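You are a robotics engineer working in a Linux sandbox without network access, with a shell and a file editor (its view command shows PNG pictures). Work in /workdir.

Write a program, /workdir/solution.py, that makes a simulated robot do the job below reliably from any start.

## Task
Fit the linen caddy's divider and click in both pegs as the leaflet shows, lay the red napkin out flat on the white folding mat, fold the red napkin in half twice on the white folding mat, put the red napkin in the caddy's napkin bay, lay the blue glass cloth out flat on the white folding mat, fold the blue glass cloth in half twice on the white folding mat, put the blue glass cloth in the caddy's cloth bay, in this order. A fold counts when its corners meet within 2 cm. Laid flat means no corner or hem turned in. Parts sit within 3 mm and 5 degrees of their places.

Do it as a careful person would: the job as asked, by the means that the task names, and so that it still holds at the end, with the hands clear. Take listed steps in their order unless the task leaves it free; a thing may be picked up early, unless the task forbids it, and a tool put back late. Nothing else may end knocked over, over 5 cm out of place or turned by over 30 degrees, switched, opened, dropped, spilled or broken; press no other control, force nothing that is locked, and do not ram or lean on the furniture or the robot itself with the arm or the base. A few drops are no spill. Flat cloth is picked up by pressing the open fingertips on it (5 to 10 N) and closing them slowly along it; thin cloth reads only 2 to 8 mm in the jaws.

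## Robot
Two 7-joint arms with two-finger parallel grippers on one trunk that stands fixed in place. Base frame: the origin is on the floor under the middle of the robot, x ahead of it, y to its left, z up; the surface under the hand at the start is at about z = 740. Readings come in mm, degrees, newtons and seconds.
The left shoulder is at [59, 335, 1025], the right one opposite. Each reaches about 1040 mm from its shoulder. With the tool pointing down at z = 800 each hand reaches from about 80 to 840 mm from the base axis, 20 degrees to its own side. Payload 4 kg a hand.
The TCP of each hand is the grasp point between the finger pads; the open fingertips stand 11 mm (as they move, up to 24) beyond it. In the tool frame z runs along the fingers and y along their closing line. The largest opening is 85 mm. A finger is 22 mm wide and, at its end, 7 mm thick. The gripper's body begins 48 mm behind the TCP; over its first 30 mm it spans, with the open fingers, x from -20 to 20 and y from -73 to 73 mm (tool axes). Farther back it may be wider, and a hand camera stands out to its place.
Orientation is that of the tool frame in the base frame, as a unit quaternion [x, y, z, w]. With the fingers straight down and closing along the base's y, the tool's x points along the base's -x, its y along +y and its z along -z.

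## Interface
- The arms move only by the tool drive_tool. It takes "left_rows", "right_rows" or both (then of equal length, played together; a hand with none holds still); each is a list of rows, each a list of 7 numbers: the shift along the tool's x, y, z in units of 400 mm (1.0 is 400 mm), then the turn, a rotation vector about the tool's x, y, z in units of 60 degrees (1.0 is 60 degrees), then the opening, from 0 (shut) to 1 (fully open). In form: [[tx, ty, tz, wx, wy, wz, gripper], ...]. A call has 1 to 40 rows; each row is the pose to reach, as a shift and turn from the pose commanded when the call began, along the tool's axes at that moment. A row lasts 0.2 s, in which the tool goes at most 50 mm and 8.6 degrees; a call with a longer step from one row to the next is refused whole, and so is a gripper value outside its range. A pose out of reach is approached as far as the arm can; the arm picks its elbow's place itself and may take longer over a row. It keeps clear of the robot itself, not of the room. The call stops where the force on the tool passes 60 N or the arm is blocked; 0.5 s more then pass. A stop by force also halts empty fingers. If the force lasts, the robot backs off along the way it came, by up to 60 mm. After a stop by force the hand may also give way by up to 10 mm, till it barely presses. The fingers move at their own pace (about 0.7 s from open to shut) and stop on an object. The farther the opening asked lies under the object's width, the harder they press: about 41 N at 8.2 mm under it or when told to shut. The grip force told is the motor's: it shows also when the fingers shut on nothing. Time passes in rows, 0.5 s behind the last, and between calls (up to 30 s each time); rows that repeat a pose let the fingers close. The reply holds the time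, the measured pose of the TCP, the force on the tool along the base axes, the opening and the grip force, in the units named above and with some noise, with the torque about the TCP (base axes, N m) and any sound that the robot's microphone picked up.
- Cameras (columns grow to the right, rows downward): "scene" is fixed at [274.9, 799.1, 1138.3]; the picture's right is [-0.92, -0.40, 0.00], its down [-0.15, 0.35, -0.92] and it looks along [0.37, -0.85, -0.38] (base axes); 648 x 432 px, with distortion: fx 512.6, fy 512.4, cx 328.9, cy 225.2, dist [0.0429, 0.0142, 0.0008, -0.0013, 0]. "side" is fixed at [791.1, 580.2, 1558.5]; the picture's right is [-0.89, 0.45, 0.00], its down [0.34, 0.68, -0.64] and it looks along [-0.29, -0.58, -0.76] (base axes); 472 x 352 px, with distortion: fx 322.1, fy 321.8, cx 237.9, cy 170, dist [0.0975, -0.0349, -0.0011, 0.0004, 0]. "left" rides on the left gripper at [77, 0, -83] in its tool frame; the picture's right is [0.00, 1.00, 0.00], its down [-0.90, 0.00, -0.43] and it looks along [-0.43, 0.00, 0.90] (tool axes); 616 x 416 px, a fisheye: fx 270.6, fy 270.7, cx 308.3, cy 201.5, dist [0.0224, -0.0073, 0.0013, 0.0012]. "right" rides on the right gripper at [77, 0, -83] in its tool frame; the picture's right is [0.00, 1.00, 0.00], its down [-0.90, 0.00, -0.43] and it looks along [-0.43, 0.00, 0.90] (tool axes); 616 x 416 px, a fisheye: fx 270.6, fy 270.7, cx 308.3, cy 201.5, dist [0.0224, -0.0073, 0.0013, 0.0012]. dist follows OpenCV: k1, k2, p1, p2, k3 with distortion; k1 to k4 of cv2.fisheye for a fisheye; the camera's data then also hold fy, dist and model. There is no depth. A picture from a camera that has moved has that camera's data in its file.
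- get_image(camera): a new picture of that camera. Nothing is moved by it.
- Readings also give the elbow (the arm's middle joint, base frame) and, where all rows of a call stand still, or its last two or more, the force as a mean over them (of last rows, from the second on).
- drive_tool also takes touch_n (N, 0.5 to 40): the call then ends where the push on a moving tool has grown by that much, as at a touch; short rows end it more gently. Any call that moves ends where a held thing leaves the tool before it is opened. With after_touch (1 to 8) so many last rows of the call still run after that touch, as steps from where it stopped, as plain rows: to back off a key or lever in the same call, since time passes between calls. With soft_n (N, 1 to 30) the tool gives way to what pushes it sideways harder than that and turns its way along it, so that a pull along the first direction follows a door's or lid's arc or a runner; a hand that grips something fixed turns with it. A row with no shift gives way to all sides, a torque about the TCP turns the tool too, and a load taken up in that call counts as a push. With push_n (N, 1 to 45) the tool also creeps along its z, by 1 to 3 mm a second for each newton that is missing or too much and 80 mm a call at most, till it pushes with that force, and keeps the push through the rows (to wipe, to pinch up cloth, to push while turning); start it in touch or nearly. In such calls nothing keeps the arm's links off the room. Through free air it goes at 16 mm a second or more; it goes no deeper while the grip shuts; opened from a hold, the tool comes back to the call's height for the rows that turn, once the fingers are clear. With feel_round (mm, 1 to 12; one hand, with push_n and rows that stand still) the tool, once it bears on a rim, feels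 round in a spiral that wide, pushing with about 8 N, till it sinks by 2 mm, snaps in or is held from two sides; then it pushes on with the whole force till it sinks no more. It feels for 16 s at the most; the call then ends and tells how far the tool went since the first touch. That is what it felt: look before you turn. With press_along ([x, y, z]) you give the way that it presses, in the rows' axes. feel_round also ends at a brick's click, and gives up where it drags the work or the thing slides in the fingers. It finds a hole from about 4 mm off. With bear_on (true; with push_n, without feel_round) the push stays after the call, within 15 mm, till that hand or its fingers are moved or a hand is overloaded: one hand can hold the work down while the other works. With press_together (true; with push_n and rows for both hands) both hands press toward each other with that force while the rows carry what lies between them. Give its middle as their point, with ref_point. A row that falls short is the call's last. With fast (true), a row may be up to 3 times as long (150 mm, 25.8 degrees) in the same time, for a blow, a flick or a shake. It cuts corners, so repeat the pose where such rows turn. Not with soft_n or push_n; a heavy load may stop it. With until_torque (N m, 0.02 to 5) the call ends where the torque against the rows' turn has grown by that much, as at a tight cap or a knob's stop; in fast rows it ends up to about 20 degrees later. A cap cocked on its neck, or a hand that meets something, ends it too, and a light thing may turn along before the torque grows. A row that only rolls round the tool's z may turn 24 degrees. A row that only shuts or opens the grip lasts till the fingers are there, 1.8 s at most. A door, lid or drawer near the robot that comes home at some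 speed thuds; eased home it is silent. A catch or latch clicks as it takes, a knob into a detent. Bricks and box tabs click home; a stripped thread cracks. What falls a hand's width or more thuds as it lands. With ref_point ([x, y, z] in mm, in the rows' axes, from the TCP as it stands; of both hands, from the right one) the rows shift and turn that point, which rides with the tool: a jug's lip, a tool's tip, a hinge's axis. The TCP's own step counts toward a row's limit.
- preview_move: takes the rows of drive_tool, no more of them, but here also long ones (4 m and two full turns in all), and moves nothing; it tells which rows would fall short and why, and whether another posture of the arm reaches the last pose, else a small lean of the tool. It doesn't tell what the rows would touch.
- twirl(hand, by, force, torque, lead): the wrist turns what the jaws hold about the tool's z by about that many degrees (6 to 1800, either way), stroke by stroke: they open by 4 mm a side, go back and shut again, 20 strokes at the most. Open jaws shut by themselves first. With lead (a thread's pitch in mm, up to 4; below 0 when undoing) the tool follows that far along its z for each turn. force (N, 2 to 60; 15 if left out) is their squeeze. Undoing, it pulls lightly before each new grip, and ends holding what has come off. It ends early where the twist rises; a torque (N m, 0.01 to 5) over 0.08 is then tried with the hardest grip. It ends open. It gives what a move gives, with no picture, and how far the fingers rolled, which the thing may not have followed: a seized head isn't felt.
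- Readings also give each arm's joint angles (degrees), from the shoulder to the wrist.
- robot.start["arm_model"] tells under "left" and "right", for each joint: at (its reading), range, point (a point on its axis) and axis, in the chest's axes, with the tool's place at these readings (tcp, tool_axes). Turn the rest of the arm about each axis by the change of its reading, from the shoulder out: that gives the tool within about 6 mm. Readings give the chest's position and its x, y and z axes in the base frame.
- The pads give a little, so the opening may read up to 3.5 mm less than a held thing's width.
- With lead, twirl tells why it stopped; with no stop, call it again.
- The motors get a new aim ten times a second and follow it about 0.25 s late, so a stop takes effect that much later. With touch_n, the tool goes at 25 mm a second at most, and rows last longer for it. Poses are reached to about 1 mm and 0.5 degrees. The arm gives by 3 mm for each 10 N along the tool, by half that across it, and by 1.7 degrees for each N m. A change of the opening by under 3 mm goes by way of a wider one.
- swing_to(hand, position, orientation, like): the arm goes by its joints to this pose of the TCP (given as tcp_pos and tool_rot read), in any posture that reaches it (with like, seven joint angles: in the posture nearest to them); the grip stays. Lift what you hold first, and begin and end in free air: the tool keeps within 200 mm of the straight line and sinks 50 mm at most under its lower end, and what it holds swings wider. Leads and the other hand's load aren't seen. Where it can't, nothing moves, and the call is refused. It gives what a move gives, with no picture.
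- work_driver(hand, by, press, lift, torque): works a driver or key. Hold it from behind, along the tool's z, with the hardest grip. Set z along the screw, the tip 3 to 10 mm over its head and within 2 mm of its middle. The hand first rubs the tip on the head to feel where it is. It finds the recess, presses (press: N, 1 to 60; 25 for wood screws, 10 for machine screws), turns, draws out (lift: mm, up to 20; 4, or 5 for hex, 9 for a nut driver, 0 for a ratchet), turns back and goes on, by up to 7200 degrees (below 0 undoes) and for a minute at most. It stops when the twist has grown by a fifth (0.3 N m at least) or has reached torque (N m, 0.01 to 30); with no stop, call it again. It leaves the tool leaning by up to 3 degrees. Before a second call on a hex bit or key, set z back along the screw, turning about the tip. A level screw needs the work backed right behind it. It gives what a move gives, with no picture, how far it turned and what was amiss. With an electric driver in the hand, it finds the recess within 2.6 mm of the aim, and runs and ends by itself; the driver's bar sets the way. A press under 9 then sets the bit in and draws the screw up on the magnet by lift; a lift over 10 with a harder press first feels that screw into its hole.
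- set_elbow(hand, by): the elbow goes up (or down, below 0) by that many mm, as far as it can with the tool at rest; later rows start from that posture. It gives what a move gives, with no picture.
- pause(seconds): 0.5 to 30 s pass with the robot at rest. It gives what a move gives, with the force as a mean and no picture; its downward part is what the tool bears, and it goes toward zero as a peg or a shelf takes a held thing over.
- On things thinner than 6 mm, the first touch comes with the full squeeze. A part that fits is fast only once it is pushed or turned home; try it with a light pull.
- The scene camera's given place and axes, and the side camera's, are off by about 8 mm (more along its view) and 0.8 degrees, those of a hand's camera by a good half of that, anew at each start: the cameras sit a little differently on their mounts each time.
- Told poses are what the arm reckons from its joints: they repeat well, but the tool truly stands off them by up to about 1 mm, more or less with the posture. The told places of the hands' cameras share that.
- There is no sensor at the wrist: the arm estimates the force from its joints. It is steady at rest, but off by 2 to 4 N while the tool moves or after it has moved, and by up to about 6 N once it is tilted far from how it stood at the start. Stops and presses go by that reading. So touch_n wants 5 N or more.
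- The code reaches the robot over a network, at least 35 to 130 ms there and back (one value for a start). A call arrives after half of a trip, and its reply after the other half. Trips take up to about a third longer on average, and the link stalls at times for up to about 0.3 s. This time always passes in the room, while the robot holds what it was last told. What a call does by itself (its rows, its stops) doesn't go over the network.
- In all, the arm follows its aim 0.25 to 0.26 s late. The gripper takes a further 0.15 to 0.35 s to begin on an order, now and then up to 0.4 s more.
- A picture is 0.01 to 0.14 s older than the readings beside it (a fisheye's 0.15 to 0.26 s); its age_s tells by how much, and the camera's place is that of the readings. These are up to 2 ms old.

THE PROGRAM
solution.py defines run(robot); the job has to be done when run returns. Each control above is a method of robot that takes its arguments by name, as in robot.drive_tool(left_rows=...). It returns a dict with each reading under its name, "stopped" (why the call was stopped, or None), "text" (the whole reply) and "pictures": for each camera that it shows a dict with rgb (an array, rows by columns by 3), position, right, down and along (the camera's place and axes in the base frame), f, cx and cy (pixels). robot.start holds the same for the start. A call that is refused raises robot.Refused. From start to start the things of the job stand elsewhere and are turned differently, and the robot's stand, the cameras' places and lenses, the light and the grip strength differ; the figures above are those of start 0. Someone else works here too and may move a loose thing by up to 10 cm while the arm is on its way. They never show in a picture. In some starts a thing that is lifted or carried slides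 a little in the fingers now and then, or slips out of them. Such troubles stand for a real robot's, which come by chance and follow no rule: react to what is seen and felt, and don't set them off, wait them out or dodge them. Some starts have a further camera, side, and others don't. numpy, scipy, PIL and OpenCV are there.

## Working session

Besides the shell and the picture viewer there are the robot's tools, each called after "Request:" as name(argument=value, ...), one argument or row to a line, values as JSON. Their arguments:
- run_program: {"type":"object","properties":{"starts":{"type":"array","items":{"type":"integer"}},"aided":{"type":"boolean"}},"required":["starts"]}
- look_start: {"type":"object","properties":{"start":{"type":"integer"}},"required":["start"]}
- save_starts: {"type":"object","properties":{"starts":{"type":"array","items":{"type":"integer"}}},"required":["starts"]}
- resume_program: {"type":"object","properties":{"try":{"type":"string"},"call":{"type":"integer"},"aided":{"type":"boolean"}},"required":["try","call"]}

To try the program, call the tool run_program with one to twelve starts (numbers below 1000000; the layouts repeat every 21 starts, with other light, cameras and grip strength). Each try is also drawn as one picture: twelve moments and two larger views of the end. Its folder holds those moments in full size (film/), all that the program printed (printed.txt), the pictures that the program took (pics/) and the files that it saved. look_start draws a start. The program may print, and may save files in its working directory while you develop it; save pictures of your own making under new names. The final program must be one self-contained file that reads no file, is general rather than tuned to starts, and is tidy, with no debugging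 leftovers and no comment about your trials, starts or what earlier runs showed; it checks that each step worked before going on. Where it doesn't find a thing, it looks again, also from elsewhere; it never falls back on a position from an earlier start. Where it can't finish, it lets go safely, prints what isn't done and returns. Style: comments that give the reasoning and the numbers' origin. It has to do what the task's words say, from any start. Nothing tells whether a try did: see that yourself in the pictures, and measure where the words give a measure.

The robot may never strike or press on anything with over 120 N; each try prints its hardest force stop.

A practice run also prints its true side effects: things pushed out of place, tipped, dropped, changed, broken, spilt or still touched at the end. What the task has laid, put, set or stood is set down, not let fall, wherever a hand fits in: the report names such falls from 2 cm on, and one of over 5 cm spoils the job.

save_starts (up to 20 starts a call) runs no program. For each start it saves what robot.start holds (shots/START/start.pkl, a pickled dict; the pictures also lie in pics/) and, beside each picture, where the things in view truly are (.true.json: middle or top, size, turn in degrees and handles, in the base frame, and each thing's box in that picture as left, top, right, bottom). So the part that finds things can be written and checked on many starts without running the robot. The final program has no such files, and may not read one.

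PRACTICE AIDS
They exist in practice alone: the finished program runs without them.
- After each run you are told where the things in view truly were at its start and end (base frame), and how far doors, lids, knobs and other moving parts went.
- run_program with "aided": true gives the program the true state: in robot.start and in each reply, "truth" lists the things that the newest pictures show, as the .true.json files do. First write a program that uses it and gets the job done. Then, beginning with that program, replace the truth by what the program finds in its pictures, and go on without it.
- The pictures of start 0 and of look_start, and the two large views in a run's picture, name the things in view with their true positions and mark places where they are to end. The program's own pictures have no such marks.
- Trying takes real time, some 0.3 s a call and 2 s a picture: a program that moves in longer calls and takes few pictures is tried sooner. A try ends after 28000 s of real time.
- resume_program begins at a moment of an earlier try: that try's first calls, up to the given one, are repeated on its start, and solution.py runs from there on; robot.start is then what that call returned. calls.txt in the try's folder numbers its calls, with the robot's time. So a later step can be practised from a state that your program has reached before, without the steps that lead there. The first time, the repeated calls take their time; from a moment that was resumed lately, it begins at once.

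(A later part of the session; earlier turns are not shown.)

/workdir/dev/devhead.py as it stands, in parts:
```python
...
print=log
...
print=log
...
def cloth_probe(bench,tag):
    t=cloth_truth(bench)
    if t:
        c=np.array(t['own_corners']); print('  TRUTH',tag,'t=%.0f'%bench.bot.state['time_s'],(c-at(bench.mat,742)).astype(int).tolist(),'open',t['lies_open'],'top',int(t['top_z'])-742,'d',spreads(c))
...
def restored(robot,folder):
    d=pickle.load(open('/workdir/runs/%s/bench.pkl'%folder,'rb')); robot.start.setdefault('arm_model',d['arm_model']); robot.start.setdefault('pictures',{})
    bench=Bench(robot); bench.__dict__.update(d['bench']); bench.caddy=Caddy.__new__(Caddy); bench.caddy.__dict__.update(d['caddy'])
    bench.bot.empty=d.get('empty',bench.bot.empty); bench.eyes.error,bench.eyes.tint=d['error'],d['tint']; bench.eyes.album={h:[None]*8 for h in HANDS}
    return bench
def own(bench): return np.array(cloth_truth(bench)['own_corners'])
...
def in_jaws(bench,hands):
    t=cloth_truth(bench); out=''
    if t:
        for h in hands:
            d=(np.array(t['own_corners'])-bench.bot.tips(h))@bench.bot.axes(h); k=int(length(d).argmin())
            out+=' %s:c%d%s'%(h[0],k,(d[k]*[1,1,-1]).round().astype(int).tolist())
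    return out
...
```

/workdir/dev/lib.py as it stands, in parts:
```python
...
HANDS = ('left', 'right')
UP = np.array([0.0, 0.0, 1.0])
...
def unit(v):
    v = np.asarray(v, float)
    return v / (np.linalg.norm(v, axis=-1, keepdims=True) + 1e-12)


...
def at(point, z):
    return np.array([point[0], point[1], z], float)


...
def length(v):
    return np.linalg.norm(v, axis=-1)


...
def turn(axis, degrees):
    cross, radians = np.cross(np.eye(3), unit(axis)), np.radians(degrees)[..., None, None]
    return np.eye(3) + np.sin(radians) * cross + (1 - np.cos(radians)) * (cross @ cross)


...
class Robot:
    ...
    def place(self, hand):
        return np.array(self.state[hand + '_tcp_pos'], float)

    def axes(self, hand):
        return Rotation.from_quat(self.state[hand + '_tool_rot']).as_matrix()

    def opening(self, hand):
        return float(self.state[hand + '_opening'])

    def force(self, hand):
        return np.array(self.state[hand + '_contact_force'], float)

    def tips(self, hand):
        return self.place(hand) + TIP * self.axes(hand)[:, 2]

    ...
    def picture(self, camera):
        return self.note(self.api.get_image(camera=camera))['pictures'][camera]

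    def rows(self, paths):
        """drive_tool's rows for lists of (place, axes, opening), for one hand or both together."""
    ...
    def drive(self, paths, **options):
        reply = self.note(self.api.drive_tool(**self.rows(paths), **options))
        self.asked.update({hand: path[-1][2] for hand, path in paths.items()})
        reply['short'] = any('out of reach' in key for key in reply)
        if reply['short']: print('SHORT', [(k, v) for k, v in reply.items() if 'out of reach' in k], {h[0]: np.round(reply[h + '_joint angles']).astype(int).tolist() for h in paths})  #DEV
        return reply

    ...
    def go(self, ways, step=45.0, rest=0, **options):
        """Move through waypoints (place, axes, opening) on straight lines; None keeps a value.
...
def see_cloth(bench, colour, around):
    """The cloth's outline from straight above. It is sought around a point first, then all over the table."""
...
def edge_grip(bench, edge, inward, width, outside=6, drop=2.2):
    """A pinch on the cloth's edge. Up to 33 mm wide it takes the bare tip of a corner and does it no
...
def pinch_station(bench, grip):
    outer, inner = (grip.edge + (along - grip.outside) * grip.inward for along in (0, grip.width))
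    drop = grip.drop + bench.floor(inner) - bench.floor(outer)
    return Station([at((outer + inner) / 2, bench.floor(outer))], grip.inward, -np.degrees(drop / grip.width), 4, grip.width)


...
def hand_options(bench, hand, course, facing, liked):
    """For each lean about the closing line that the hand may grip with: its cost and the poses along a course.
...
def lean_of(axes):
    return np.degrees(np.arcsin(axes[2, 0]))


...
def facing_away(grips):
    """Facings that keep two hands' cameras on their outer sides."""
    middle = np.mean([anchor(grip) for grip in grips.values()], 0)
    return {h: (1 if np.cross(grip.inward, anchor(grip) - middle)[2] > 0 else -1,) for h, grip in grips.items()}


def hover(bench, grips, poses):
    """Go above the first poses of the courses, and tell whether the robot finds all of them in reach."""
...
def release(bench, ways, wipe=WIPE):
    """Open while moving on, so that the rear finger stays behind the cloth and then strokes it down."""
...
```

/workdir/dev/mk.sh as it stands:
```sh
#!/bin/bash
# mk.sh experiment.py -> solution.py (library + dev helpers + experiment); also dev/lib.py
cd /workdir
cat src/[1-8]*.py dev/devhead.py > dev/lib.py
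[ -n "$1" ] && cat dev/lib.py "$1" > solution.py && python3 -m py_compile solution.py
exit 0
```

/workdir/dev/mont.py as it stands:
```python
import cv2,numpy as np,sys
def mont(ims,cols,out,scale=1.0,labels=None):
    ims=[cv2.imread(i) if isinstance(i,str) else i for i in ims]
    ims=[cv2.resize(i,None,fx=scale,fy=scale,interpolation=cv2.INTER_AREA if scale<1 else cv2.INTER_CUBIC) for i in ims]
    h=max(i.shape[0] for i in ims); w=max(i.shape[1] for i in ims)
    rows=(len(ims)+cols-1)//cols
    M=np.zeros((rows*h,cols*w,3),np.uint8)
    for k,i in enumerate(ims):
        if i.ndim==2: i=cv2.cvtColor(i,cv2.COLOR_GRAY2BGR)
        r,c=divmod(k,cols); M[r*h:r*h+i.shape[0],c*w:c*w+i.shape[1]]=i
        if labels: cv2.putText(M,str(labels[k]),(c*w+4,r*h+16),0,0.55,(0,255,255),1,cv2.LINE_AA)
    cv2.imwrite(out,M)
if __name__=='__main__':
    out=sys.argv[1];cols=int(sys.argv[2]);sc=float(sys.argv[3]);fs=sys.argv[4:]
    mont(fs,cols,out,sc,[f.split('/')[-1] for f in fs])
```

```bash
cd /workdir; for r in 031 032; do for d in runs/${r}_*; do echo "== $d"; cat $d/log.txt | cut -c1-200 | tail -40; ls $d $d/film | tr '\n' ' '; done; done; ls -t dev/*.py | tr '\n' ' '
```

```text
== runs/031_start2
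   q  {'l': [-44, 5, -14, 105, 0, 60, 10], 'r': [63, 44, 8, 90, -7, 46, -3]}
LOOK 1 red area 0.97 box [295.7 302.5] whole True
  TRUTH  t=291 [[141, 160, 1], [-149, 135, 15], [-149, -136, 11], [145, -128, 4]] open 0.95 top 16 d [292, 272, 295, 289, 415, 396]
   q  {'l': [-44, 5, -13, 106, -1, 60, 12], 'r': [47, 14, 17, 98, -6, 53, 6]}
  fold options [(4.0, 3, ['left', 'right']), (8.0, 180, ['right', 'left'])]
  pinched {'l': (1.8, 6, 5), 'r': (1.8, 4, 6)} None
  TRUTH pinched t=300 [[141, 160, 1], [-135, 122, 18], [-124, -134, 12], [145, -128, 4]] open 0.88 top 25 d [280, 257, 270, 289, 397, 377]
  TRUTH over t=304 [[141, 161, 1], [92, 135, 31], [128, -122, 20], [145, -128, 9]] open 0.44 top 31 d [63, 260, 21, 290, 284, 270]
   q  {'l': [13, 76, -40, 24, 28, 96, 61], 'r': [24, 71, 30, 32, -30, 95, -99]}
LOOK 2 red area 0.49 box [152.6 304.3] whole True
  TRUTH  t=315 [[141, 161, 1], [150, 136, 1], [162, -114, 6], [146, -129, 1]] open 0.5 top 19 d [26, 251, 22, 291, 276, 266]
   q  {'l': [-50, 6, -19, 105, 0, 60, 11], 'r': [40, 14, 7, 99, -2, 52, 2]}
CHECKPOINT once t 314.6 real 76
  fold options [(12.0, -82, ['left']), (0.0, -82, ['right']), (3.0, 98, ['left']), (2.0, 98, ['right'])]
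  pinched {'r': (2.4, 4, 6)} None
  TRUTH pinched t=323 [[126, 152, 11], [147, 136, 2], [162, -114, 6], [146, -129, 1]] open 0.47 top 22 d [27, 251, 22, 282, 269, 266]
  TRUTH over t=327 [[117, -68, 24], [125, -112, 2], [163, -117, 7], [146, -129, 2]] open 0.24 top 40 d [49, 38, 21, 71, 69, 27]
   q  {'l': [-50, 6, -19, 105, 0, 60, 11], 'r': [6, 47, -2, 84, -17, 50, 11]}
LOOK 3 red area 0.25 box [156. 150.] whole True
  TRUTH  t=334 [[132, -91, 42], [126, -111, 2], [163, -117, 5], [146, -129, 1]] open 0.26 top 42 d [45, 37, 21, 57, 54, 26]
   q  {'l': [-50, 5, -19, 106, 0, 60, 10], 'r': [29, 24, -1, 84, 1, 57, 0]}
CHECKPOINT twice t 333.8 real 125
  pinched {'l': (3.8, 13, 7), 'r': (7.7, 9, 6)} None
  plan cost 81
  TRUTH above bay t=351 [[-23, 254, 212], [-16, 239, 193], [-15, 233, 190], [17, 369, 65]] open 0.12 top 213 d [25, 6, 187, 191, 31, 185]
  TRUTH down t=356 [[-110, 255, 39], [-98, 240, 24], [-96, 233, 22], [16, 369, 5]] open 0.22 top 46 d [24, 7, 177, 174, 31, 173]
SHORT ["row 1 (row 1: the arm would meet the robot's body; short by 11.0 mm and 0.0 degrees)"]
runs/031_start2: bench.pkl calls.txt film film.png log.txt look01.jpg look01.pkl look02.jpg look02.pkl look03.jpg look03.pkl pics printed.txt solution.py  runs/031_start2/film: 00_281s.png 01_296s.png 02_296s.png 03_315s.png 04_315s.png 05_331s.png 06_331s.png 07_334s.png 08_334s.png 09_356s.png 10_356s.png 11_358s.png == runs/032_start2
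LOOK 1 red area 0.96 box [295.  302.5] whole True
  TRUTH  t=283 [[141, 160, 1], [-135, 125, 15], [-149, -136, 11], [145, -128, 4]] open 0.95 top 16 d [279, 262, 295, 289, 415, 378]
costs [np.float64(12.648992234048507), np.float64(238.14460714719576)]
  pinched {'l': (1.8, 0, 7), 'r': (1.8, 0, 8)} None
  TRUTH pinched t=297 [[127, 161, 1], [-120, 125, 15], [-132, -143, 11], [124, -134, 4]] open 0.89 top 15 d [250, 269, 257, 296, 400, 357]
   q  {'l': [22, 47, -13, 93, 15, 41, -134], 'r': [45, 48, 34, 101, -37, 44, -81]}
  TRUTH hanging t=299 [[7, 154, 11], [-13, 135, 26], [-24, -126, 2], [9, -130, 25]] open 0.1 top 159 d [32, 263, 41, 285, 282, 266]
  TRUTH down t=304 [[76, 154, 1], [68, 141, 0], [92, -131, 1], [66, -138, 5]] open 0.49 top 20 d [15, 274, 27, 293, 286, 280]
   q  {'l': [38, 38, -2, 113, 22, 22, -150], 'r': [51, 40, 32, 118, -41, 26, -79]}
LOOK 2 red area 0.51 box [157.5 299.5] whole True
  TRUTH  t=313 [[76, 154, 1], [68, 141, 0], [92, -131, 1], [67, -138, 6]] open 0.51 top 13 d [15, 274, 26, 293, 286, 280]
CHECKPOINT once t 313.1 real 68
costs [np.float64(18.841760707318574), np.float64(6.348105077972656)]
  pinched {'l': (2.4, 3, 10), 'r': (3.1, 13, 11)} None
  TRUTH pinched t=335 [[84, 128, 5], [62, 144, 1], [85, -132, 1], [67, -117, 9]] open 0.45 top 33 d [27, 277, 24, 246, 261, 262]
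   q  {'l': [32, 59, -6, 63, 2, 60, -42], 'r': [38, 41, -4, 108, 25, 22, 122]}
  TRUTH hanging t=337 [[89, 23, 19], [4, 60, 1], [44, -49, 1], [64, -34, 31]] open 0.16 top 162 d [94, 117, 39, 64, 87, 116]
  TRUTH down t=341 [[96, -40, 1], [-28, -42, 1], [28, -76, 1], [68, -37, 8]] open 0.28 top 51 d [125, 66, 56, 29, 76, 97]
   q  {'l': [14, 51, -15, 85, -6, 42, -23], 'r': [53, 50, -2, 86, 27, 50, 114]}
LOOK 3 red area 0.30 box [190.4 171.8] whole True
  TRUTH  t=355 [[96, -40, 1], [-28, -42, 1], [28, -76, 1], [69, -37, 7]] open 0.3 top 50 d [125, 66, 56, 27, 76, 98]
CHECKPOINT twice t 355.0 real 161
runs/032_start2: bench.pkl calls.txt film film.png log.txt look01.jpg look01.pkl look02.jpg look02.pkl look03.jpg look03.pkl pics printed.txt solution.py  runs/032_start2/film: 00_281s.png 01_297s.png 02_297s.png 03_299s.png 04_304s.png 05_304s.png 06_323s.png 07_323s.png 08_337s.png 09_341s.png 10_341s.png 11_355s.png dev/lib.py dev/e30.py dev/devhead.py dev/e36.py dev/t8.py dev/e35.py dev/e34.py dev/e33.py dev/e32.py dev/e31.py dev/t5.py dev/t7.py dev/t6.py dev/rows.py dev/e29.py dev/t4.py dev/e28.py dev/fake.py dev/t2.py dev/t3.py dev/e27.py dev/e26.py dev/crop.py dev/e25.py dev/t1.py dev/e24.py dev/e23.py dev/e22.py dev/tf2.py dev/tf.py dev/col.py dev/e21.py dev/fing.py dev/cal.py dev/e20.py dev/e19.py dev/e18.py dev/e17.py dev/e16.py dev/e15.py dev/prim3.py dev/e14.py dev/e13.py dev/e12.py dev/e11.py dev/e10.py dev/prim2.py dev/e8.py dev/crops.py dev/e9.py dev/looks.py dev/e7.py dev/prim.py dev/e6.py dev/ov.py dev/e5.py dev/e4.py dev/k0.py dev/e3.py dev/e2.py dev/base.py dev/e1.py dev/mont.py dev/truths.py 
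```

```bash
cd /workdir; grep -E "TRUTH|flat\?|STROKE|MOVE|lays" runs/045_start575/log.txt | cut -c1-200 | sed -n '12,60p'; python3 dev/mont.py view/a.png 3 1.0 runs/045_start575/look{06,09,12,15,18,24}.jpg
```

```text
 226:0.0 234:2.7 242:5.5  TRUTH hanging span 233 t=130 [[-15, -81, 338], [-49, -116, 79], [3, 131, 69], [-1, 124, 346]] open 0.07 top 346 d [263, 253, 277, 206, 343, 362]
  lays [(0, 41.0), (-180, 39.0)] flip to -1.0
  TRUTH down  l:c3[-5, 0, 21] r:c0[34, 16, 4] t=138 [[-149, -83, 1], [78, -128, 1], [110, 131, 1], [-147, 126, 34]] open 0.85 top 34 d [232, 261, 260, 212, 337, 342]
  TRUTH  t=149 [[-151, -80, 2], [79, -128, 1], [109, 131, 1], [-168, 119, 1]] open 0.86 top 22 d [235, 261, 278, 200, 336, 350]
  flat? gaps [ 2.1  8.8 12.   0.2] waves 14 short 59 area 0.91
 MOVE pair 0.95 [0.95, 0.95] [('c2', -2, 0, 'z1'), ('c1', 26, 4, 'z1')]
 262:0.0 269:1.1 277:5.8  TRUTH hanging span 268 t=172 [[18, -146, 58], [5, -164, 315], [-2, 132, 326], [-4, 132, 65]] open 0.07 top 340 d [257, 297, 261, 280, 387, 388]
  lays [(0, -2.0), (-180, 24.0)] flip to -1.0
  TRUTH down  l:c2[-1, 0, -2] r:c1[28, -10, 6] t=179 [[-147, -146, 1], [110, -163, 10], [122, 134, 9], [-136, 137, 1]] open 0.97 top 22 d [258, 298, 259, 284, 389, 389]
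  TRUTH  t=189 [[-147, -147, 1], [113, -159, 1], [137, 134, 1], [-136, 137, 1]] open 0.98 top 16 d [261, 294, 274, 285, 400, 388]
  TRUTH  t=192 [[-147, -147, 1], [113, -159, 1], [137, 134, 1], [-136, 137, 1]] open 0.98 top 16 d [261, 294, 274, 285, 400, 388]
  TRUTH  t=194 [[-147, -147, 1], [113, -159, 1], [137, 134, 1], [-136, 137, 1]] open 0.98 top 16 d [261, 294, 274, 285, 400, 388]
  flat? gaps [ 4.2 12.5  2.4  1.2] waves 16 short 15 area 1.03
 STROKE [ 130.4 -172.8] 12.539365180099745
  TRUTH  t=205 [[-140, -152, 1], [114, -159, 1], [142, 128, 1], [-132, 135, 1]] open 0.99 top 15 d [255, 289, 275, 288, 398, 384]
  TRUTH  t=208 [[-140, -152, 1], [114, -159, 1], [142, 128, 1], [-132, 135, 1]] open 0.99 top 15 d [255, 289, 275, 288, 398, 384]
  TRUTH  t=211 [[-140, -152, 1], [114, -159, 1], [142, 128, 1], [-132, 135, 1]] open 0.99 top 15 d [255, 289, 275, 288, 398, 384]
  flat? gaps [ 3.4 13.3  1.3  0.9] waves 13 short 10 area 1.03
 STROKE [ 134.6 -177.8] 13.288796943752251
  TRUTH  t=222 [[-140, -152, 1], [113, -158, 1], [142, 128, 1], [-132, 135, 1]] open 0.99 top 15 d [254, 288, 275, 288, 398, 383]
  TRUTH  t=224 [[-140, -152, 1], [113, -158, 1], [142, 128, 1], [-132, 135, 1]] open 0.99 top 15 d [254, 288, 275, 288, 398, 383]
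  TRUTH  t=227 [[-140, -152, 1], [113, -158, 1], [142, 128, 1], [-132, 135, 1]] open 0.99 top 15 d [254, 288, 275, 288, 398, 383]
  flat? gaps [ 2.9 12.9  1.6  0.3] waves 13 short 11 area 1.03
 MOVE pair 0.85 [0.95, 0.95] [('c2', -1, 0, 'z1'), ('c1', 14, 3, 'z1')]
 283:0.0 288:3.7  TRUTH hanging span 282 t=244 [[20, -148, 74], [1, -139, 318], [0, 142, 324], [5, 138, 75]] open 0.07 top 347 d [244, 282, 249, 287, 384, 369]
  lays [(0, 36.0), (-180, 44.0)] flip to -1.0
  TRUTH down  l:c2[0, 0, -1] r:c1[-3, 2, -8] t=251 [[-132, -153, 1], [117, -148, 2], [118, 136, 9], [-134, 133, 1]] open 0.96 top 17 d [250, 285, 253, 287, 383, 378]
  TRUTH  t=260 [[-132, -153, 1], [118, -143, 1], [118, 142, 5], [-134, 133, 1]] open 0.98 top 14 d [251, 286, 253, 287, 388, 375]
  TRUTH  t=263 [[-132, -153, 1], [118, -143, 1], [118, 142, 5], [-134, 133, 1]] open 0.98 top 14 d [251, 286, 253, 287, 388, 375]
  TRUTH  t=266 [[-132, -153, 1], [118, -143, 1], [118, 142, 5], [-134, 133, 1]] open 0.98 top 14 d [251, 286, 253, 287, 388, 375]
  flat? gaps [ 1.2  8.6 13.4  2.5] waves 16 short 10 area 1.01
 STROKE [-128.2 -162.5] 8.555288835182731
 STROKE [ 140.3 -162.6] 13.438079905154817
  TRUTH  t=288 [[-134, -171, 1], [118, -143, 1], [118, 142, 5], [-134, 133, 1]] open 0.98 top 14 d [254, 286, 253, 305, 403, 375]
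  TRUTH  t=291 [[-134, -171, 1], [118, -143, 1], [118, 142, 5], [-134, 133, 1]] open 0.98 top 14 d [254, 286, 253, 305, 403, 375]
  TRUTH  t=293 [[-134, -171, 1], [118, -143, 1], [118, 142, 5], [-134, 133, 1]] open 0.98 top 14 d [254, 286, 253, 305, 403, 375]
  flat? gaps [12.2 14.3  2.6  1.3] waves 16 short 8 area 1.01
 STROKE [-135.4 -165.6] 12.202133561215117
 STROKE [ 141.1 -162.7] 14.333654958390614
  TRUTH  t=316 [[-132, -172, 1], [119, -142, 1], [120, 140, 5], [-134, 133, 1]] open 0.98 top 14 d [253, 283, 255, 306, 402, 375]
  TRUTH  t=319 [[-132, -172, 1], [119, -142, 1], [120, 140, 5], [-134, 133, 1]] open 0.98 top 14 d [253, 283, 255, 306, 402, 375]
  TRUTH  t=321 [[-132, -172, 1], [119, -142, 1], [120, 140, 5], [-134, 133, 1]] open 0.98 top 14 d [253, 283, 255, 306, 402, 375]
  flat? gaps [ 1.2  9.  16.2  3.1] waves 17 short 6 area 1.02
```

View /workdir/view/a.png

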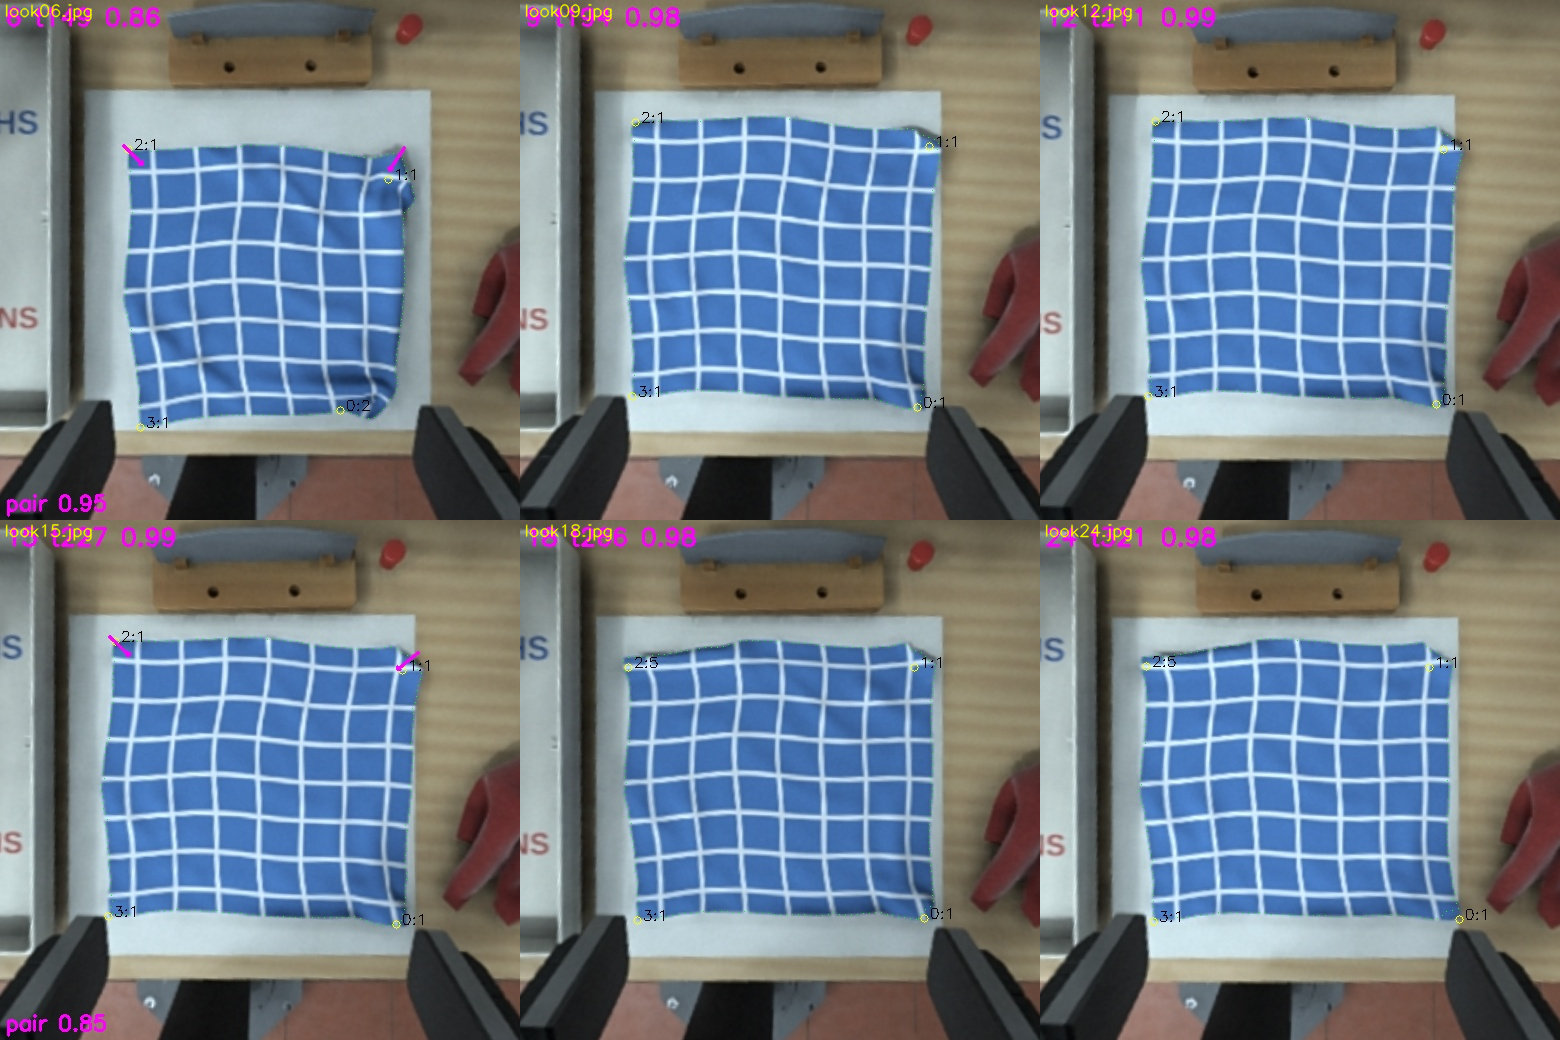

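```bash
cd /workdir; cat dev/e32.py | head -70; for r in 036 037 038 039 040; do echo "== $r"; cut -c1-210 runs/${r}_start496/log.txt | grep -v "^   q\|LOOK\|CHECK" | head -28; done
```

```text
def run(robot):
    bench=restored(robot,'035_start496'); bench.colour='blue'; bot=bench.bot; bot.picture('scene')
    T={'T1':(54,[(14,0),(20,12),(28,26),(40,38),(50,38),(50,5)]),
       'T2':(32,[(6,0),(8,10),(14,18),(22,22),(28,20),(28,4)]),
       'T3':(50,[(14,0),(18,10),(27,21),(40,14),(48,8)]),
       'T4':(44,[(10,0),(14,12),(22,24),(34,30),(42,26),(42,4)])}
    for names in (('T1','T4'),('T3','T2'),('T4','T1'),('T2','T3')):
        far=names in (('T1','T4'),('T4','T1'))
        C=own(bench); ks=dict(zip(HANDS,(3,0) if far else (2,1))); grips={}
        for h,k in ks.items():
            o=ks[HANDS[h=='left']]; along=unit(at(C[o]-C[k],0)); inward=np.cross(UP,along); inward*=np.sign(inward@(C.mean(0)-C[k]))
            grips[h]=edge_grip(bench,at(C[k],742)+9*along,inward,T[names[h=='right']][0],4)
        poses={}
        for h,g in grips.items():
            st=pinch_station(bench,g); f=facing_away(grips)[h][0]
            poses[h]=list(hand_options(bench,h,[st],f,0)[11][1])
        hover(bench,grips,poses); print(names,'far' if far else 'near',[round(lean_of(bot.axes(h))) for h in HANDS],(C[:,2]-742).round())
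        out={h:'' for h in HANDS}
        def rel():
            for h,g in grips.items():
                d=own(bench)[ks[h]]-g.edge; t=bot.tips(h)-g.edge
                out[h]+=' (%.0f,%.0f|%.0f,%.0f)'%(t@g.inward-bot.opening(h)/2,t[2],d@g.inward,d[2])
        bot.go({h:[(poses[h][0][0]+z*UP,poses[h][0][1],g.width) for z in (16,5)] for h,g in grips.items()},step=30,rest=1)
        paths={h:T[names[h=='right']][1] for h in HANDS}; sh=np.r_[0,0,0,1/3,2/3,1,1]
        bot.drive({h:[(bot.place(h)+(0.5*(paths[h][0][0]+4)*s+0.3*(i%2))*g.inward,bot.axes(h),g.width-(paths[h][0][0]+4)*s) for i,s in enumerate(sh)] for h,g in grips.items()},push_n=6); rel()
        base={h:bot.place(h) for h in HANDS}
        for j in range(1,6):
            bot.go({h:[(base[h]+(paths[h][min(j,len(paths[h])-1)][0]-paths[h][0][0])*g.inward+paths[h][min(j,len(paths[h])-1)][1]*UP,None,None)] for h,g in grips.items()},step=6); rel()
        w={h:bot.asked[h] for h in HANDS}
        bot.drive({h:[(bot.place(h)-(0.45*w[h]*s+0.3*(i%2))*g.inward,bot.axes(h),w[h]*(1-s)) for i,s in enumerate(np.r_[np.linspace(0,1,6)[1:],1])] for h,g in grips.items()}); rel()
        print('  open',[bot.opening(h) for h in HANDS],in_jaws(bench,HANDS))
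        bot.go({h:[(bot.place(h)+6*UP,None,None)] for h in HANDS})
        bot.go({h:[(bot.place(h)-6*g.inward,None,14),(bot.place(h)-45*g.inward,None,14),(bot.place(h)-45*g.inward+40*UP,None,None)] for h,g in grips.items()},step=12); rel()
        for h in HANDS: print('  ',names[h=='right'],out[h])
    see_cloth(bench,'blue',bench.mat)
== 036
[[ 126.3 -170.2    1. ]
 [-139.7 -147.2   18. ]
 [-140.7  152.8    1. ]
 [ 134.3  139.8    1. ]]
corner 0 right 10 26 40 lean -0.31360009021837704
   pushed corner s 2 lat -0 z 1 | outer finger s 1 z 0.7 open 30.8
   arc20 corner s 9 lat 0 z 5 | outer finger s 8 z 5.7 open 30.4
   arc40 corner s 10 lat -0 z 18 | outer finger s 9 z 18.1 open 30.4
   arc60 corner s 18 lat -0 z 22 | outer finger s 17 z 22.5 open 30.4
   in corner s 32 lat -0 z 15 | outer finger s 30 z 16.5 open 30.4
   shut corner s 39 lat -1 z 15 | outer finger s 44 z 16.6 open 0.0
   left corner s 8 lat 0 z 12 | outer finger s 29 z 57.1 open 29.9
corner 3 left 18 22 50 lean -0.08843562337405414
   pushed corner s 15 lat 2 z 1 | outer finger s 14 z 0.8 open 29.7
   arc20 corner s 16 lat 2 z 6 | outer finger s 15 z 6.1 open 34.5
   arc40 corner s 21 lat 2 z 15 | outer finger s 20 z 14.8 open 31.5
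   arc60 corner s 27 lat 1 z 21 | outer finger s 26 z 20.1 open 31.5
   in corner s 40 lat 3 z 26 | outer finger s 39 z 14.0 open 31.5
   shut corner s 54 lat -8 z 36 | outer finger s 53 z 13.9 open 1.6
   left corner s 8 lat 1 z 1 | outer finger s 39 z 54.5 open 29.7
corner 2 left 7 20 30 lean -7.7716160645187715
   pushed corner s 3 lat 1 z 1 | outer finger s 4 z 3.0 open 22.8
   arc20 corner s 5 lat 4 z 4 | outer finger s 6 z 8.8 open 22.8
   arc40 corner s -1 lat 2 z 1 | outer finger s 10 z 15.7 open 22.8
   arc60 corner s -1 lat 2 z 1 | outer finger s 16 z 20.2 open 22.8
   in corner s -1 lat 2 z 1 | outer finger s 28 z 14.3 open 22.8
   shut corner s -1 lat 2 z 1 | outer finger s 39 z 14.3 open 0.0
   left corner s -1 lat 2 z 1 | outer finger s 25 z 54.3 open 29.9
== 037
('T1', 'T4') far [0, 0] [ 1. 18.  1.  1.]
  open [0.0, 0.0]  l:c3[9, 49, -3] r:c0[5, -25, 8]
   T1  (13,1|1,0) (20,12|1,1) (27,28|1,1) (39,39|1,1) (49,40|1,1) (49,6|1,1) (50,6|1,1) (-2,52|1,1)
   T4  (4,1|6,1) (14,8|20,6) (17,25|19,29) (29,30|31,31) (37,27|40,26) (37,5|33,1) (38,5|13,12) (-14,51|10,11)
('T3', 'T2') near [0, 0] [11. 18.  1.  1.]
  open [0.0, 0.0]  l:c2[10, -39, -6] r:c1[-2, 21, 14]
   T3  (14,1|14,0) (19,10|21,8) (27,23|27,22) (40,15|39,13) (48,9|44,7) (48,10|44,7) (50,9|11,1) (-2,55|11,1)
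   T2  (7,2|8,12) (8,9|14,18) (14,20|16,19) (23,24|10,21) (28,21|9,21) (29,6|9,21) (30,6|9,20) (-23,52|3,19)
('T4', 'T1') far [0, 0] [11. 19.  1.  1.]
  open [1.6, 0.0]  l:c3[-13, 5, 19] r:c0[8, -47, 8]
   T4  (11,1|11,1) (14,10|16,11) (22,25|23,24) (34,31|29,27) (42,27|34,24) (41,4|39,1) (41,5|36,23) (-10,51|-10,1)
   T1  (11,0|14,13) (21,7|28,22) (25,27|5,10) (38,38|5,10) (47,39|5,10) (47,5|3,10) (49,5|2,10) (-3,52|1,10)
('T2', 'T3') near [0, 0] [10. 20.  1.  1.]
  open [0.0, 0.0]  l:c2[8, -27, -4] r:c1[0, 30, 11]
   T2  (7,2|8,2) (9,12|3,1) (14,21|3,1) (23,25|3,1) (28,21|3,1) (28,7|3,1) (29,7|3,1) (-23,53|3,2)
   T3  (17,1|19,17) (16,8|29,15) (30,22|22,21) (41,15|22,21) (50,9|22,21) (50,9|22,21) (52,10|22,21) (-0,56|11,23)
  TRUTH  t=277 [[115, -167, 10], [-114, -134, 23], [-118, 157, 2], [143, 131, 1]] open 0.93 top 23 d [232, 292, 263, 300, 400, 371]
== 038
('A', 'B') far [0, 0] [ 1. 18.  1.  1.]
== 039
('A', 'B') far [0, 0] [ 1. 18.  1.  1.]
   again stopped in row 4 (right hand): the held thing left the tool;
  open [0.0, 0.5]  l:c3[8, 52, 0] r:c0[5, -48, 0]
   A  (13,1|12,0) (19,23|4,1) (32,34|4,1) (52,38|4,1) (59,37|4,1) (54,4|4,1) (56,4|4,1) (-12,50|4,1)
   B  (10,0|14,1) (17,19|18,16) (31,29|28,25) (49,30|7,1) (59,29|7,1) (51,4|7,1) (52,4|4,1) (-15,51|6,1)
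('B', 'A') near [0, 0] [ 1. 18.  1.  1.]
   again stopped in row 4 (right hand): the held thing left the tool;
  open [0.0, 0.0]  l:c2[6, -54, -2] r:c1[-10, 33, 14]
   B  (15,1|18,2) (21,19|24,17) (36,30|39,25) (54,32|50,28) (62,29|4,1) (56,6|4,1) (57,6|4,1) (-10,52|4,1)
   A  (17,-0|42,7) (24,22|29,19) (37,32|28,19) (57,36|28,19) (64,35|28,19) (58,4|28,19) (60,5|28,19) (-7,50|8,22)
('D', 'D') far [0, 0] [ 1. 22.  1.  1.]
   again stopped in row 3 (right hand): the held thing left the tool;
  open [2.1, 0.0]  l:c3[5, 0, 21] r:c0[-6, 4, -2]
   D  (12,2|11,0) (16,19|16,17) (28,28|29,25) (43,31|44,29) (51,29|52,27) (46,7|51,28) (47,7|45,28) (-19,53|5,1)
   D  (6,1|7,1) (13,17|13,16) (23,26|23,25) (38,30|41,29) (48,28|53,26) (40,8|48,8) (42,5|46,3) (-25,51|18,18)
('D', 'D') near [0, 0] [18. 23.  1.  1.]
  open [2.3, 0.0]  l:c2[4, 0, -2] r:c1[6, 23, 11]
   D  (12,1|12,0) (18,15|19,13) (29,27|30,24) (45,30|46,28) (53,29|54,28) (46,5|46,3) (47,5|48,3) (-20,51|5,3)
   D  (13,1|35,7) (17,14|30,11) (29,26|26,16) (45,30|26,16) (53,28|26,16) (47,5|26,16) (48,5|26,16) (-19,51|-41,52)
  TRUTH  t=284 [[31, -222, 0], [-143, -175, 19], [-180, 68, -1], [77, 76, 1]] open 0.82 top 31 d [182, 247, 258, 302, 360, 335]
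== 040
  pinched {'l': (1.6, 0, 7), 'r': (1.6, 0, 6)} None  l:c3[-1, 0, -1] r:c0[-2, 0, 1]
  TRUTH up t=208 [[112, -153, 3], [-139, -147, 18], [-140, 152, 1], [119, 127, 2]] open 0.98 top 18 d [252, 300, 261, 281, 397, 378]
  TRUTH released t=213 [[126, -170, 2], [-139, -147, 18], [-140, 152, 1], [122, 130, 1]] open 1.0 top 18 d [267, 300, 263, 301, 419, 382]
  TRUTH  t=217 [[126, -170, 2], [-139, -147, 18], [-140, 152, 1], [122, 130, 1]] open 1.0 top 18 d [267, 300, 263, 301, 419, 382]
  fold options [(10.0, 'lr', 0)]
 MOVE fold [] [(2, 0), (1, 11)]
  pinched {'l': (2.1, 8, 7), 'r': (0.7, -16, 8)} None  l:c2[0, -1, -2] r:c1[-1, 0, 6]
```

```bash
cd /workdir
cat > dev/e37.py <<'E'
def lift_pinch(bench, grips, poses, V):
    bot = bench.bot; out = {h: '' for h in grips}
    def rel(tag):
        for h, g in grips.items():
            C = own(bench); k = int(length((C - g.edge)[:, :2]).argmin()); d = C[k] - at(g.edge, 742); t = bot.tips(h) - at(g.edge, 742)
            out[h] += ' %s c%d(%.0f,%.0f|f %.0f,%.1f o%.1f)' % (tag, k, d @ g.inward, d[2], t @ g.inward - bot.opening(h) / 2, t[2], bot.opening(h))
    rel('0')
    bot.go({h: [(poses[h][0][0] + rise * UP, poses[h][0][1], g.width) for rise in (22, 4)] for h, g in grips.items()}, step=30, rest=1)
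    w0 = {h: bot.opening(h) for h in grips}; w1 = {h: g.width - g.outside - V[h]['push'] for h, g in grips.items()}
    bot.drive({h: [(bot.place(h) + (0.45 * (w0[h] - w1[h]) * s + 0.3 * (k % 2)) * g.inward, bot.axes(h), w0[h] + (w1[h] - w0[h]) * s)
                   for k, s in enumerate((0, 0.4, 0.8, 1, 1))] for h, g in grips.items()}, push_n=V['F']); rel('pushed')
    paths = {}
    for h, g in grips.items():
        w = bot.opening(h); pivot = bot.tips(h) + w / 2 * g.inward; rows = []
        for k, (a, s) in enumerate(V[h]['rows']):
            rot = turn(np.cross(UP, g.inward), a); lag = ([r[1] for r in V[h]['rows']][k - 1] if k else 1)
            rows.append((pivot + rot @ (bot.place(h) + (w * (1 - lag) / 2 + 0.3 * (k % 2)) * g.inward - pivot) + 7 * np.sin(np.radians(a)) * UP, rot @ bot.axes(h), w * s))
        paths[h] = rows
    r = bot.drive(paths, push_n=V['F2']); rel('shut'); print('  stop', r['stopped'])
    bot.drive({h: [(bot.place(h) + rise * UP + rise / 2 * g.inward, bot.axes(h), 0) for rise in (7, 14, 14)] for h, g in grips.items()}); rel('up')
    for h in grips: print(' ', h, out[h], in_jaws(bench, [h]))

def run(robot):
    bench = restored(robot, '035_start496'); bench.colour = 'blue'; bot = bench.bot; bot.picture('scene')
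    R = [(0, .85), (7, .7), (14, .55), (21, .4), (21, .25), (14, .1), (7, 0), (0, 0), (0, 0)]
    for ks, V in (((3, 0), dict(F=6, F2=5, left=dict(W=36, push=2, rows=R), right=dict(W=36, push=2, rows=R))),
                  ((2, 1), dict(F=6, F2=5, left=dict(W=36, push=2, rows=R), right=dict(W=36, push=2, rows=R)))):
        C = own(bench); grips = {}
        for h, k in zip(HANDS, ks):
            inward = unit(at(C.mean(0) - C[k], 0)); grips[h] = edge_grip(bench, at(C[k], 742) + 3 * inward, inward, V[h]['W'], 9, 1.6)
        poses = {h: list(hand_options(bench, h, [pinch_station(bench, g)], facing_away(grips)[h][0], 0)[11][1]) for h, g in grips.items()}
        hover(bench, grips, poses); print(ks, [round(lean_of(bot.axes(h))) for h in HANDS], (C[:, 2] - 742).round())
        lift_pinch(bench, grips, poses, V)
        bot.go({h: [(at(poses[h][0][0] - 8 * g.inward, poses[h][0][0][2] + 5), None, None)] for h, g in grips.items()}, step=12)
        release(bench, {h: -g.inward for h, g in grips.items()}, wipe=10); cloth_probe(bench, 'released')
    see_cloth(bench, 'blue', bench.mat)
E
dev/mk.sh dev/e37.py
```

```text
(no output)
```

Request:
resume_program(
  try="035_start496",
  call=85,
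  aided=true,
)

```text
start 496: the program ran to its end; ended at 241 s after 21 calls; force stops 0; side effects: none; picture: runs/046_start496/film.png
truly, at the start (base frame, mm): caddy divider middle [687.0, -114.0, 779.0], turned -94.0 degrees; red marker peg middle [701.0, -278.0, 754.0], turned -161.0 degrees; blue marker peg middle [740.0, -220.0, 754.0], turned 172.0 degrees; red napkin middle [398.0, -428.0, 759.0], its own corners [[420.0, -440.0, 741.0], [322.0, -348.0, 741.0], [317.0, -392.0, 741.0], [392.0, -477.0, 741.0]], 25% lying open; white folding mat top [447.0, -135.0, 742.0], turned 90.0 degrees; caddy's napkin bay top [389.0, 153.0, 744.0], turned 90.0 degrees; blue glass cloth middle [541.0, -562.0, 762.0], its own corners [[471.0, -561.0, 743.0], [510.0, -624.0, 741.0], [592.0, -614.0, 741.0], [527.0, -540.0, 741.0]], 23% lying open; caddy's cloth bay top [585.0, 153.0, 744.0], turned 90.0 degrees; linen caddy middle [487.0, 165.0, 760.0], turned 0.0 degrees; parts holder middle [670.0, -113.0, 754.0], turned -94.0 degrees
truly, at the end (base frame, mm): caddy divider middle [687.0, -114.0, 779.0], turned -94.0 degrees; red marker peg middle [701.0, -278.0, 754.0], turned -161.0 degrees; blue marker peg middle [740.0, -220.0, 754.0], turned 172.0 degrees; red napkin middle [398.0, -428.0, 759.0], its own corners [[420.0, -440.0, 741.0], [322.0, -349.0, 741.0], [317.0, -392.0, 741.0], [392.0, -477.0, 741.0]], 26% lying open; white folding mat top [447.0, -135.0, 742.0], turned 90.0 degrees; caddy's napkin bay top [390.0, 154.0, 744.0], turned 90.0 degrees; blue glass cloth middle [452.0, -144.0, 744.0], its own corners [[587.0, -304.0, 747.0], [327.0, -299.0, 759.0], [315.0, 6.0, 743.0], [585.0, -8.0, 743.0]], 98% lying open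; caddy's cloth bay top [586.0, 155.0, 744.0], turned 90.0 degrees; brown mailer right inner wall middle [412.0, 552.0, 741.0], turned to 0.0 degrees (shut 90.0, open 0.0); test strip case middle [514.0, 445.0, 748.0], turned 5.0 degrees; brown mailer right wall top middle [412.0, 589.0, 741.0], turned to 0.0 degrees (shut 90.0, open 0.0); descaler carton middle [389.0, 440.0, 749.0], turned -4.0 degrees; brown mailer right outer wall middle [412.0, 627.0, 741.0], turned to -0.0 degrees (shut 90.0, open 0.0); brown mailer right back ear middle [499.0, 641.0, 741.0], turned to 0.0 degrees (shut 90.0, open 0.0); brown mailer right lid wing middle [587.0, 647.0, 741.0], turned to 0.0 degrees (shut 90.0, open 0.0); brown mailer right front ear middle [325.0, 641.0, 741.0], turned to -0.0 degrees (shut 90.0, open 0.0)
truly, parts that move: brown mailer right inner wall turns from 90 (shut) to 0 (open) degrees: 0 at the start, 0 to 0 on the way, 0 at the end; brown mailer right wall top turns from 90 (shut) to 0 (open) degrees: 0 at the start, 0 to 0 on the way, 0 at the end; brown mailer right outer wall turns from 90 (shut) to 0 (open) degrees: -0 at the start, -0 to -0 on the way, -0 at the end; brown mailer right back ear turns from 90 (shut) to 0 (open) degrees: 0 at the start, 0 to 0 on the way, 0 at the end; brown mailer right lid wing turns from 90 (shut) to 0 (open) degrees: 0 at the start, 0 to 0 on the way, 0 at the end; brown mailer right front ear turns from 90 (shut) to 0 (open) degrees: -0 at the start, -0 to -0 on the way, -0 at the end
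```

```bash
cd /workdir; d=$(ls -d runs/* | tail -1); echo $d; grep -v "^   q" $d/log.txt | cut -c1-260
```

```text
runs/046_start496
(3, 0) [0, 0] [ 1. 18.  1.  1.]
  stop None
  left  0 c3(-3,1|f -10,35.7 o36.1) pushed c3(-0,0|f 1,2.9 o25.3) shut c3(24,0|f 23,2.6 o2.1) up c3(32,12|f 32,14.6 o2.1)  l:c3[-1, 1, -3]
  right  0 c0(-3,1|f -9,36.9 o36.3) pushed c0(1,1|f -0,1.0 o25.3) shut c0(22,0|f 22,3.8 o1.6) up c0(33,10|f 33,13.5 o1.6)  r:c0[2, 0, -4]
  TRUTH released t=220 [[136, -167, 6], [-113, -155, 18], [-129, 145, 1], [138, 126, 1]] open 0.98 top 18 d [250, 301, 268, 294, 410, 378]
(2, 1) [0, 0] [ 6. 18.  1.  1.]
  stop None
  left  0 c2(-3,1|f -9,35.1 o36.1) pushed c2(-3,0|f 1,2.4 o25.3) shut c2(-1,1|f 26,2.2 o0.0) up c2(-2,1|f 33,15.9 o0.0)  l:c2[0, -36, -13]
  right  0 c1(-3,18|f -9,35.9 o35.6) pushed c1(5,21|f 3,1.9 o24.8) shut c1(26,22|f 24,2.6 o1.6) up c1(33,35|f 32,15.3 o1.6)  r:c1[4, 0, 20]
  TRUTH released t=237 [[140, -169, 5], [-122, -164, 41], [-131, 140, 1], [138, 126, 1]] open 0.98 top 41 d [265, 307, 270, 296, 412, 392]
LOOK 1 blue area 1.03 box [280.9 318.9] whole True
  TRUTH  t=241 [[140, -169, 5], [-119, -164, 17], [-131, 140, 1], [138, 126, 1]] open 0.98 top 17 d [260, 305, 270, 296, 412, 389]
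```

```bash
cd /workdir; cat > dev/e38.py <<'E'
def test_pinch(bench, grips, poses, F):
    bot = bench.bot; out = {h: '' for h in grips}
    def rel(tag):
        for h, g in grips.items():
            C = own(bench); k = int(length((C - g.edge)[:, :2]).argmin()); d = C[k] - at(g.edge, 742); t = bot.tips(h) - at(g.edge, 742)
            out[h] += ' %s(%.0f,%.0f|f %.0f,%.1f o%.1f)' % (tag, d @ g.inward, d[2], t @ g.inward - bot.opening(h) / 2, t[2], bot.opening(h))
    rel('0')
    bot.go({h: [(poses[h][0][0] + rise * UP, poses[h][0][1], g.width) for rise in (22, 4)] for h, g in grips.items()}, step=30, rest=1)
    widths = {h: bot.opening(h) for h in grips}
    shares = np.r_[0, 0, np.linspace(0, 1, 3 + int(max(widths.values()) / 5)), 1]
    r = bot.drive({h: [(bot.place(h) + (0.42 * widths[h] * share + 0.3 * (k % 2)) * g.inward, bot.axes(h), widths[h] * (1 - share)) for k, share in enumerate(shares)]
               for h, g in grips.items()}, push_n=F); rel('shut')
    for h in grips: out[h] += ' Fz%.0f' % bot.force(h)[2]
    bot.drive({h: [(bot.place(h) + rise * UP + rise / 2 * g.inward, bot.axes(h), 0) for rise in (7, 14, 14)] for h, g in grips.items()}); rel('up')
    bot.go({h: [(at(poses[h][0][0] - 4 * g.inward, poses[h][0][0][2] + 5), None, None)] for h, g in grips.items()}, step=12)
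    release(bench, {h: -g.inward for h, g in grips.items()}, wipe=10); rel('rel')
    for h in grips: print(' ', h[0], out[h], r['stopped'] or '')

def run(robot):
    bench = restored(robot, '035_start496'); bench.colour = 'blue'; bot = bench.bot; bot.picture('scene')
    for ks, F, W, th in (((2, 0), 16, 34, 3), ((2, 0), 16, 27, 3), ((2, 0), 7, 34, 4), ((3, 0), 7, 42, 3), ((3, 0), 24, 30, 2.5), ((2, 0), 12, 38, 3.5), ((2, 0), 7, 27, 2), ((3, 0), 12, 48, 2.5)):
        C = own(bench); grips = {}
        for h, k in zip(HANDS, ks):
            inward = unit(at(C.mean(0) - C[k], 0)); grips[h] = edge_grip(bench, at(C[k], 742) + 3 * inward, inward, W, 9, W * np.radians(th))
        poses = {h: list(hand_options(bench, h, [pinch_station(bench, g)], 1 if (h == 'left') == (ks[h == 'right'] in (1, 2)) else -1, 0)[11][1]) for h, g in grips.items()}
        hover(bench, grips, poses); print(ks, 'F', F, 'W', W, 'th', th, [round(lean_of(bot.axes(h)), 1) for h in HANDS], [round(np.degrees(np.arcsin(bot.axes(h)[:, 2] @ g.inward)), 1) for h, g in grips.items()])
        test_pinch(bench, grips, poses, F)
    see_cloth(bench, 'blue', bench.mat)
E
dev/mk.sh dev/e38.py
```

```text
(no output)
```

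Request:
resume_program(
  try="035_start496",
  call=85,
  aided=true,
)

```text
start 496: the program ran to its end; ended at 318 s after 67 calls; force stops 0; side effects: none; picture: runs/047_start496/film.png
truly, at the start (base frame, mm): caddy divider middle [687.0, -114.0, 779.0], turned -94.0 degrees; red marker peg middle [701.0, -278.0, 754.0], turned -161.0 degrees; blue marker peg middle [740.0, -220.0, 754.0], turned 172.0 degrees; red napkin middle [398.0, -428.0, 759.0], its own corners [[420.0, -440.0, 741.0], [322.0, -348.0, 741.0], [317.0, -392.0, 741.0], [392.0, -477.0, 741.0]], 25% lying open; white folding mat top [447.0, -135.0, 742.0], turned 90.0 degrees; caddy's napkin bay top [389.0, 153.0, 744.0], turned 90.0 degrees; blue glass cloth middle [541.0, -562.0, 762.0], its own corners [[471.0, -561.0, 743.0], [510.0, -624.0, 741.0], [592.0, -614.0, 741.0], [527.0, -540.0, 741.0]], 23% lying open; caddy's cloth bay top [585.0, 153.0, 744.0], turned 90.0 degrees; linen caddy middle [487.0, 165.0, 760.0], turned 0.0 degrees; parts holder middle [670.0, -113.0, 754.0], turned -94.0 degrees
truly, at the end (base frame, mm): caddy divider middle [687.0, -114.0, 779.0], turned -94.0 degrees; red marker peg middle [701.0, -278.0, 754.0], turned -161.0 degrees; blue marker peg middle [740.0, -220.0, 754.0], turned 172.0 degrees; red napkin middle [398.0, -428.0, 759.0], its own corners [[420.0, -440.0, 741.0], [322.0, -349.0, 741.0], [317.0, -392.0, 741.0], [392.0, -477.0, 741.0]], 26% lying open; white folding mat top [447.0, -135.0, 742.0], turned 90.0 degrees; caddy's napkin bay top [390.0, 154.0, 744.0], turned 90.0 degrees; blue glass cloth middle [460.0, -158.0, 745.0], its own corners [[578.0, -338.0, 744.0], [325.0, -276.0, 758.0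], [352.0, 8.0, 756.0], [575.0, -46.0, 743.0]], 85% lying open; caddy's cloth bay top [586.0, 155.0, 744.0], turned 90.0 degrees; brown mailer right inner wall middle [412.0, 552.0, 741.0], turned to 0.0 degrees (shut 90.0, open 0.0); test strip case middle [514.0, 445.0, 748.0], turned 5.0 degrees; brown mailer right wall top middle [412.0, 589.0, 741.0], turned to 0.0 degrees (shut 90.0, open 0.0); descaler carton middle [389.0, 440.0, 749.0], turned -4.0 degrees; brown mailer right outer wall middle [412.0, 627.0, 741.0], turned to -0.0 degrees (shut 90.0, open 0.0); brown mailer right back ear middle [499.0, 641.0, 741.0], turned to 0.0 degrees (shut 90.0, open 0.0); brown mailer right lid wing middle [587.0, 647.0, 741.0], turned to 0.0 degrees (shut 90.0, open 0.0); brown mailer right front ear middle [325.0, 641.0, 741.0], turned to -0.0 degrees (shut 90.0, open 0.0)
truly, parts that move: brown mailer right inner wall turns from 90 (shut) to 0 (open) degrees: 0 at the start, 0 to 0 on the way, 0 at the end; brown mailer right wall top turns from 90 (shut) to 0 (open) degrees: 0 at the start, 0 to 0 on the way, 0 at the end; brown mailer right outer wall turns from 90 (shut) to 0 (open) degrees: -0 at the start, -0 to -0 on the way, -0 at the end; brown mailer right back ear turns from 90 (shut) to 0 (open) degrees: 0 at the start, 0 to 0 on the way, 0 at the end; brown mailer right lid wing turns from 90 (shut) to 0 (open) degrees: 0 at the start, 0 to 0 on the way, 0 at the end; brown mailer right front ear turns from 90 (shut) to 0 (open) degrees: -0 at the start, -0 to -0 on the way, -0 at the end
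```

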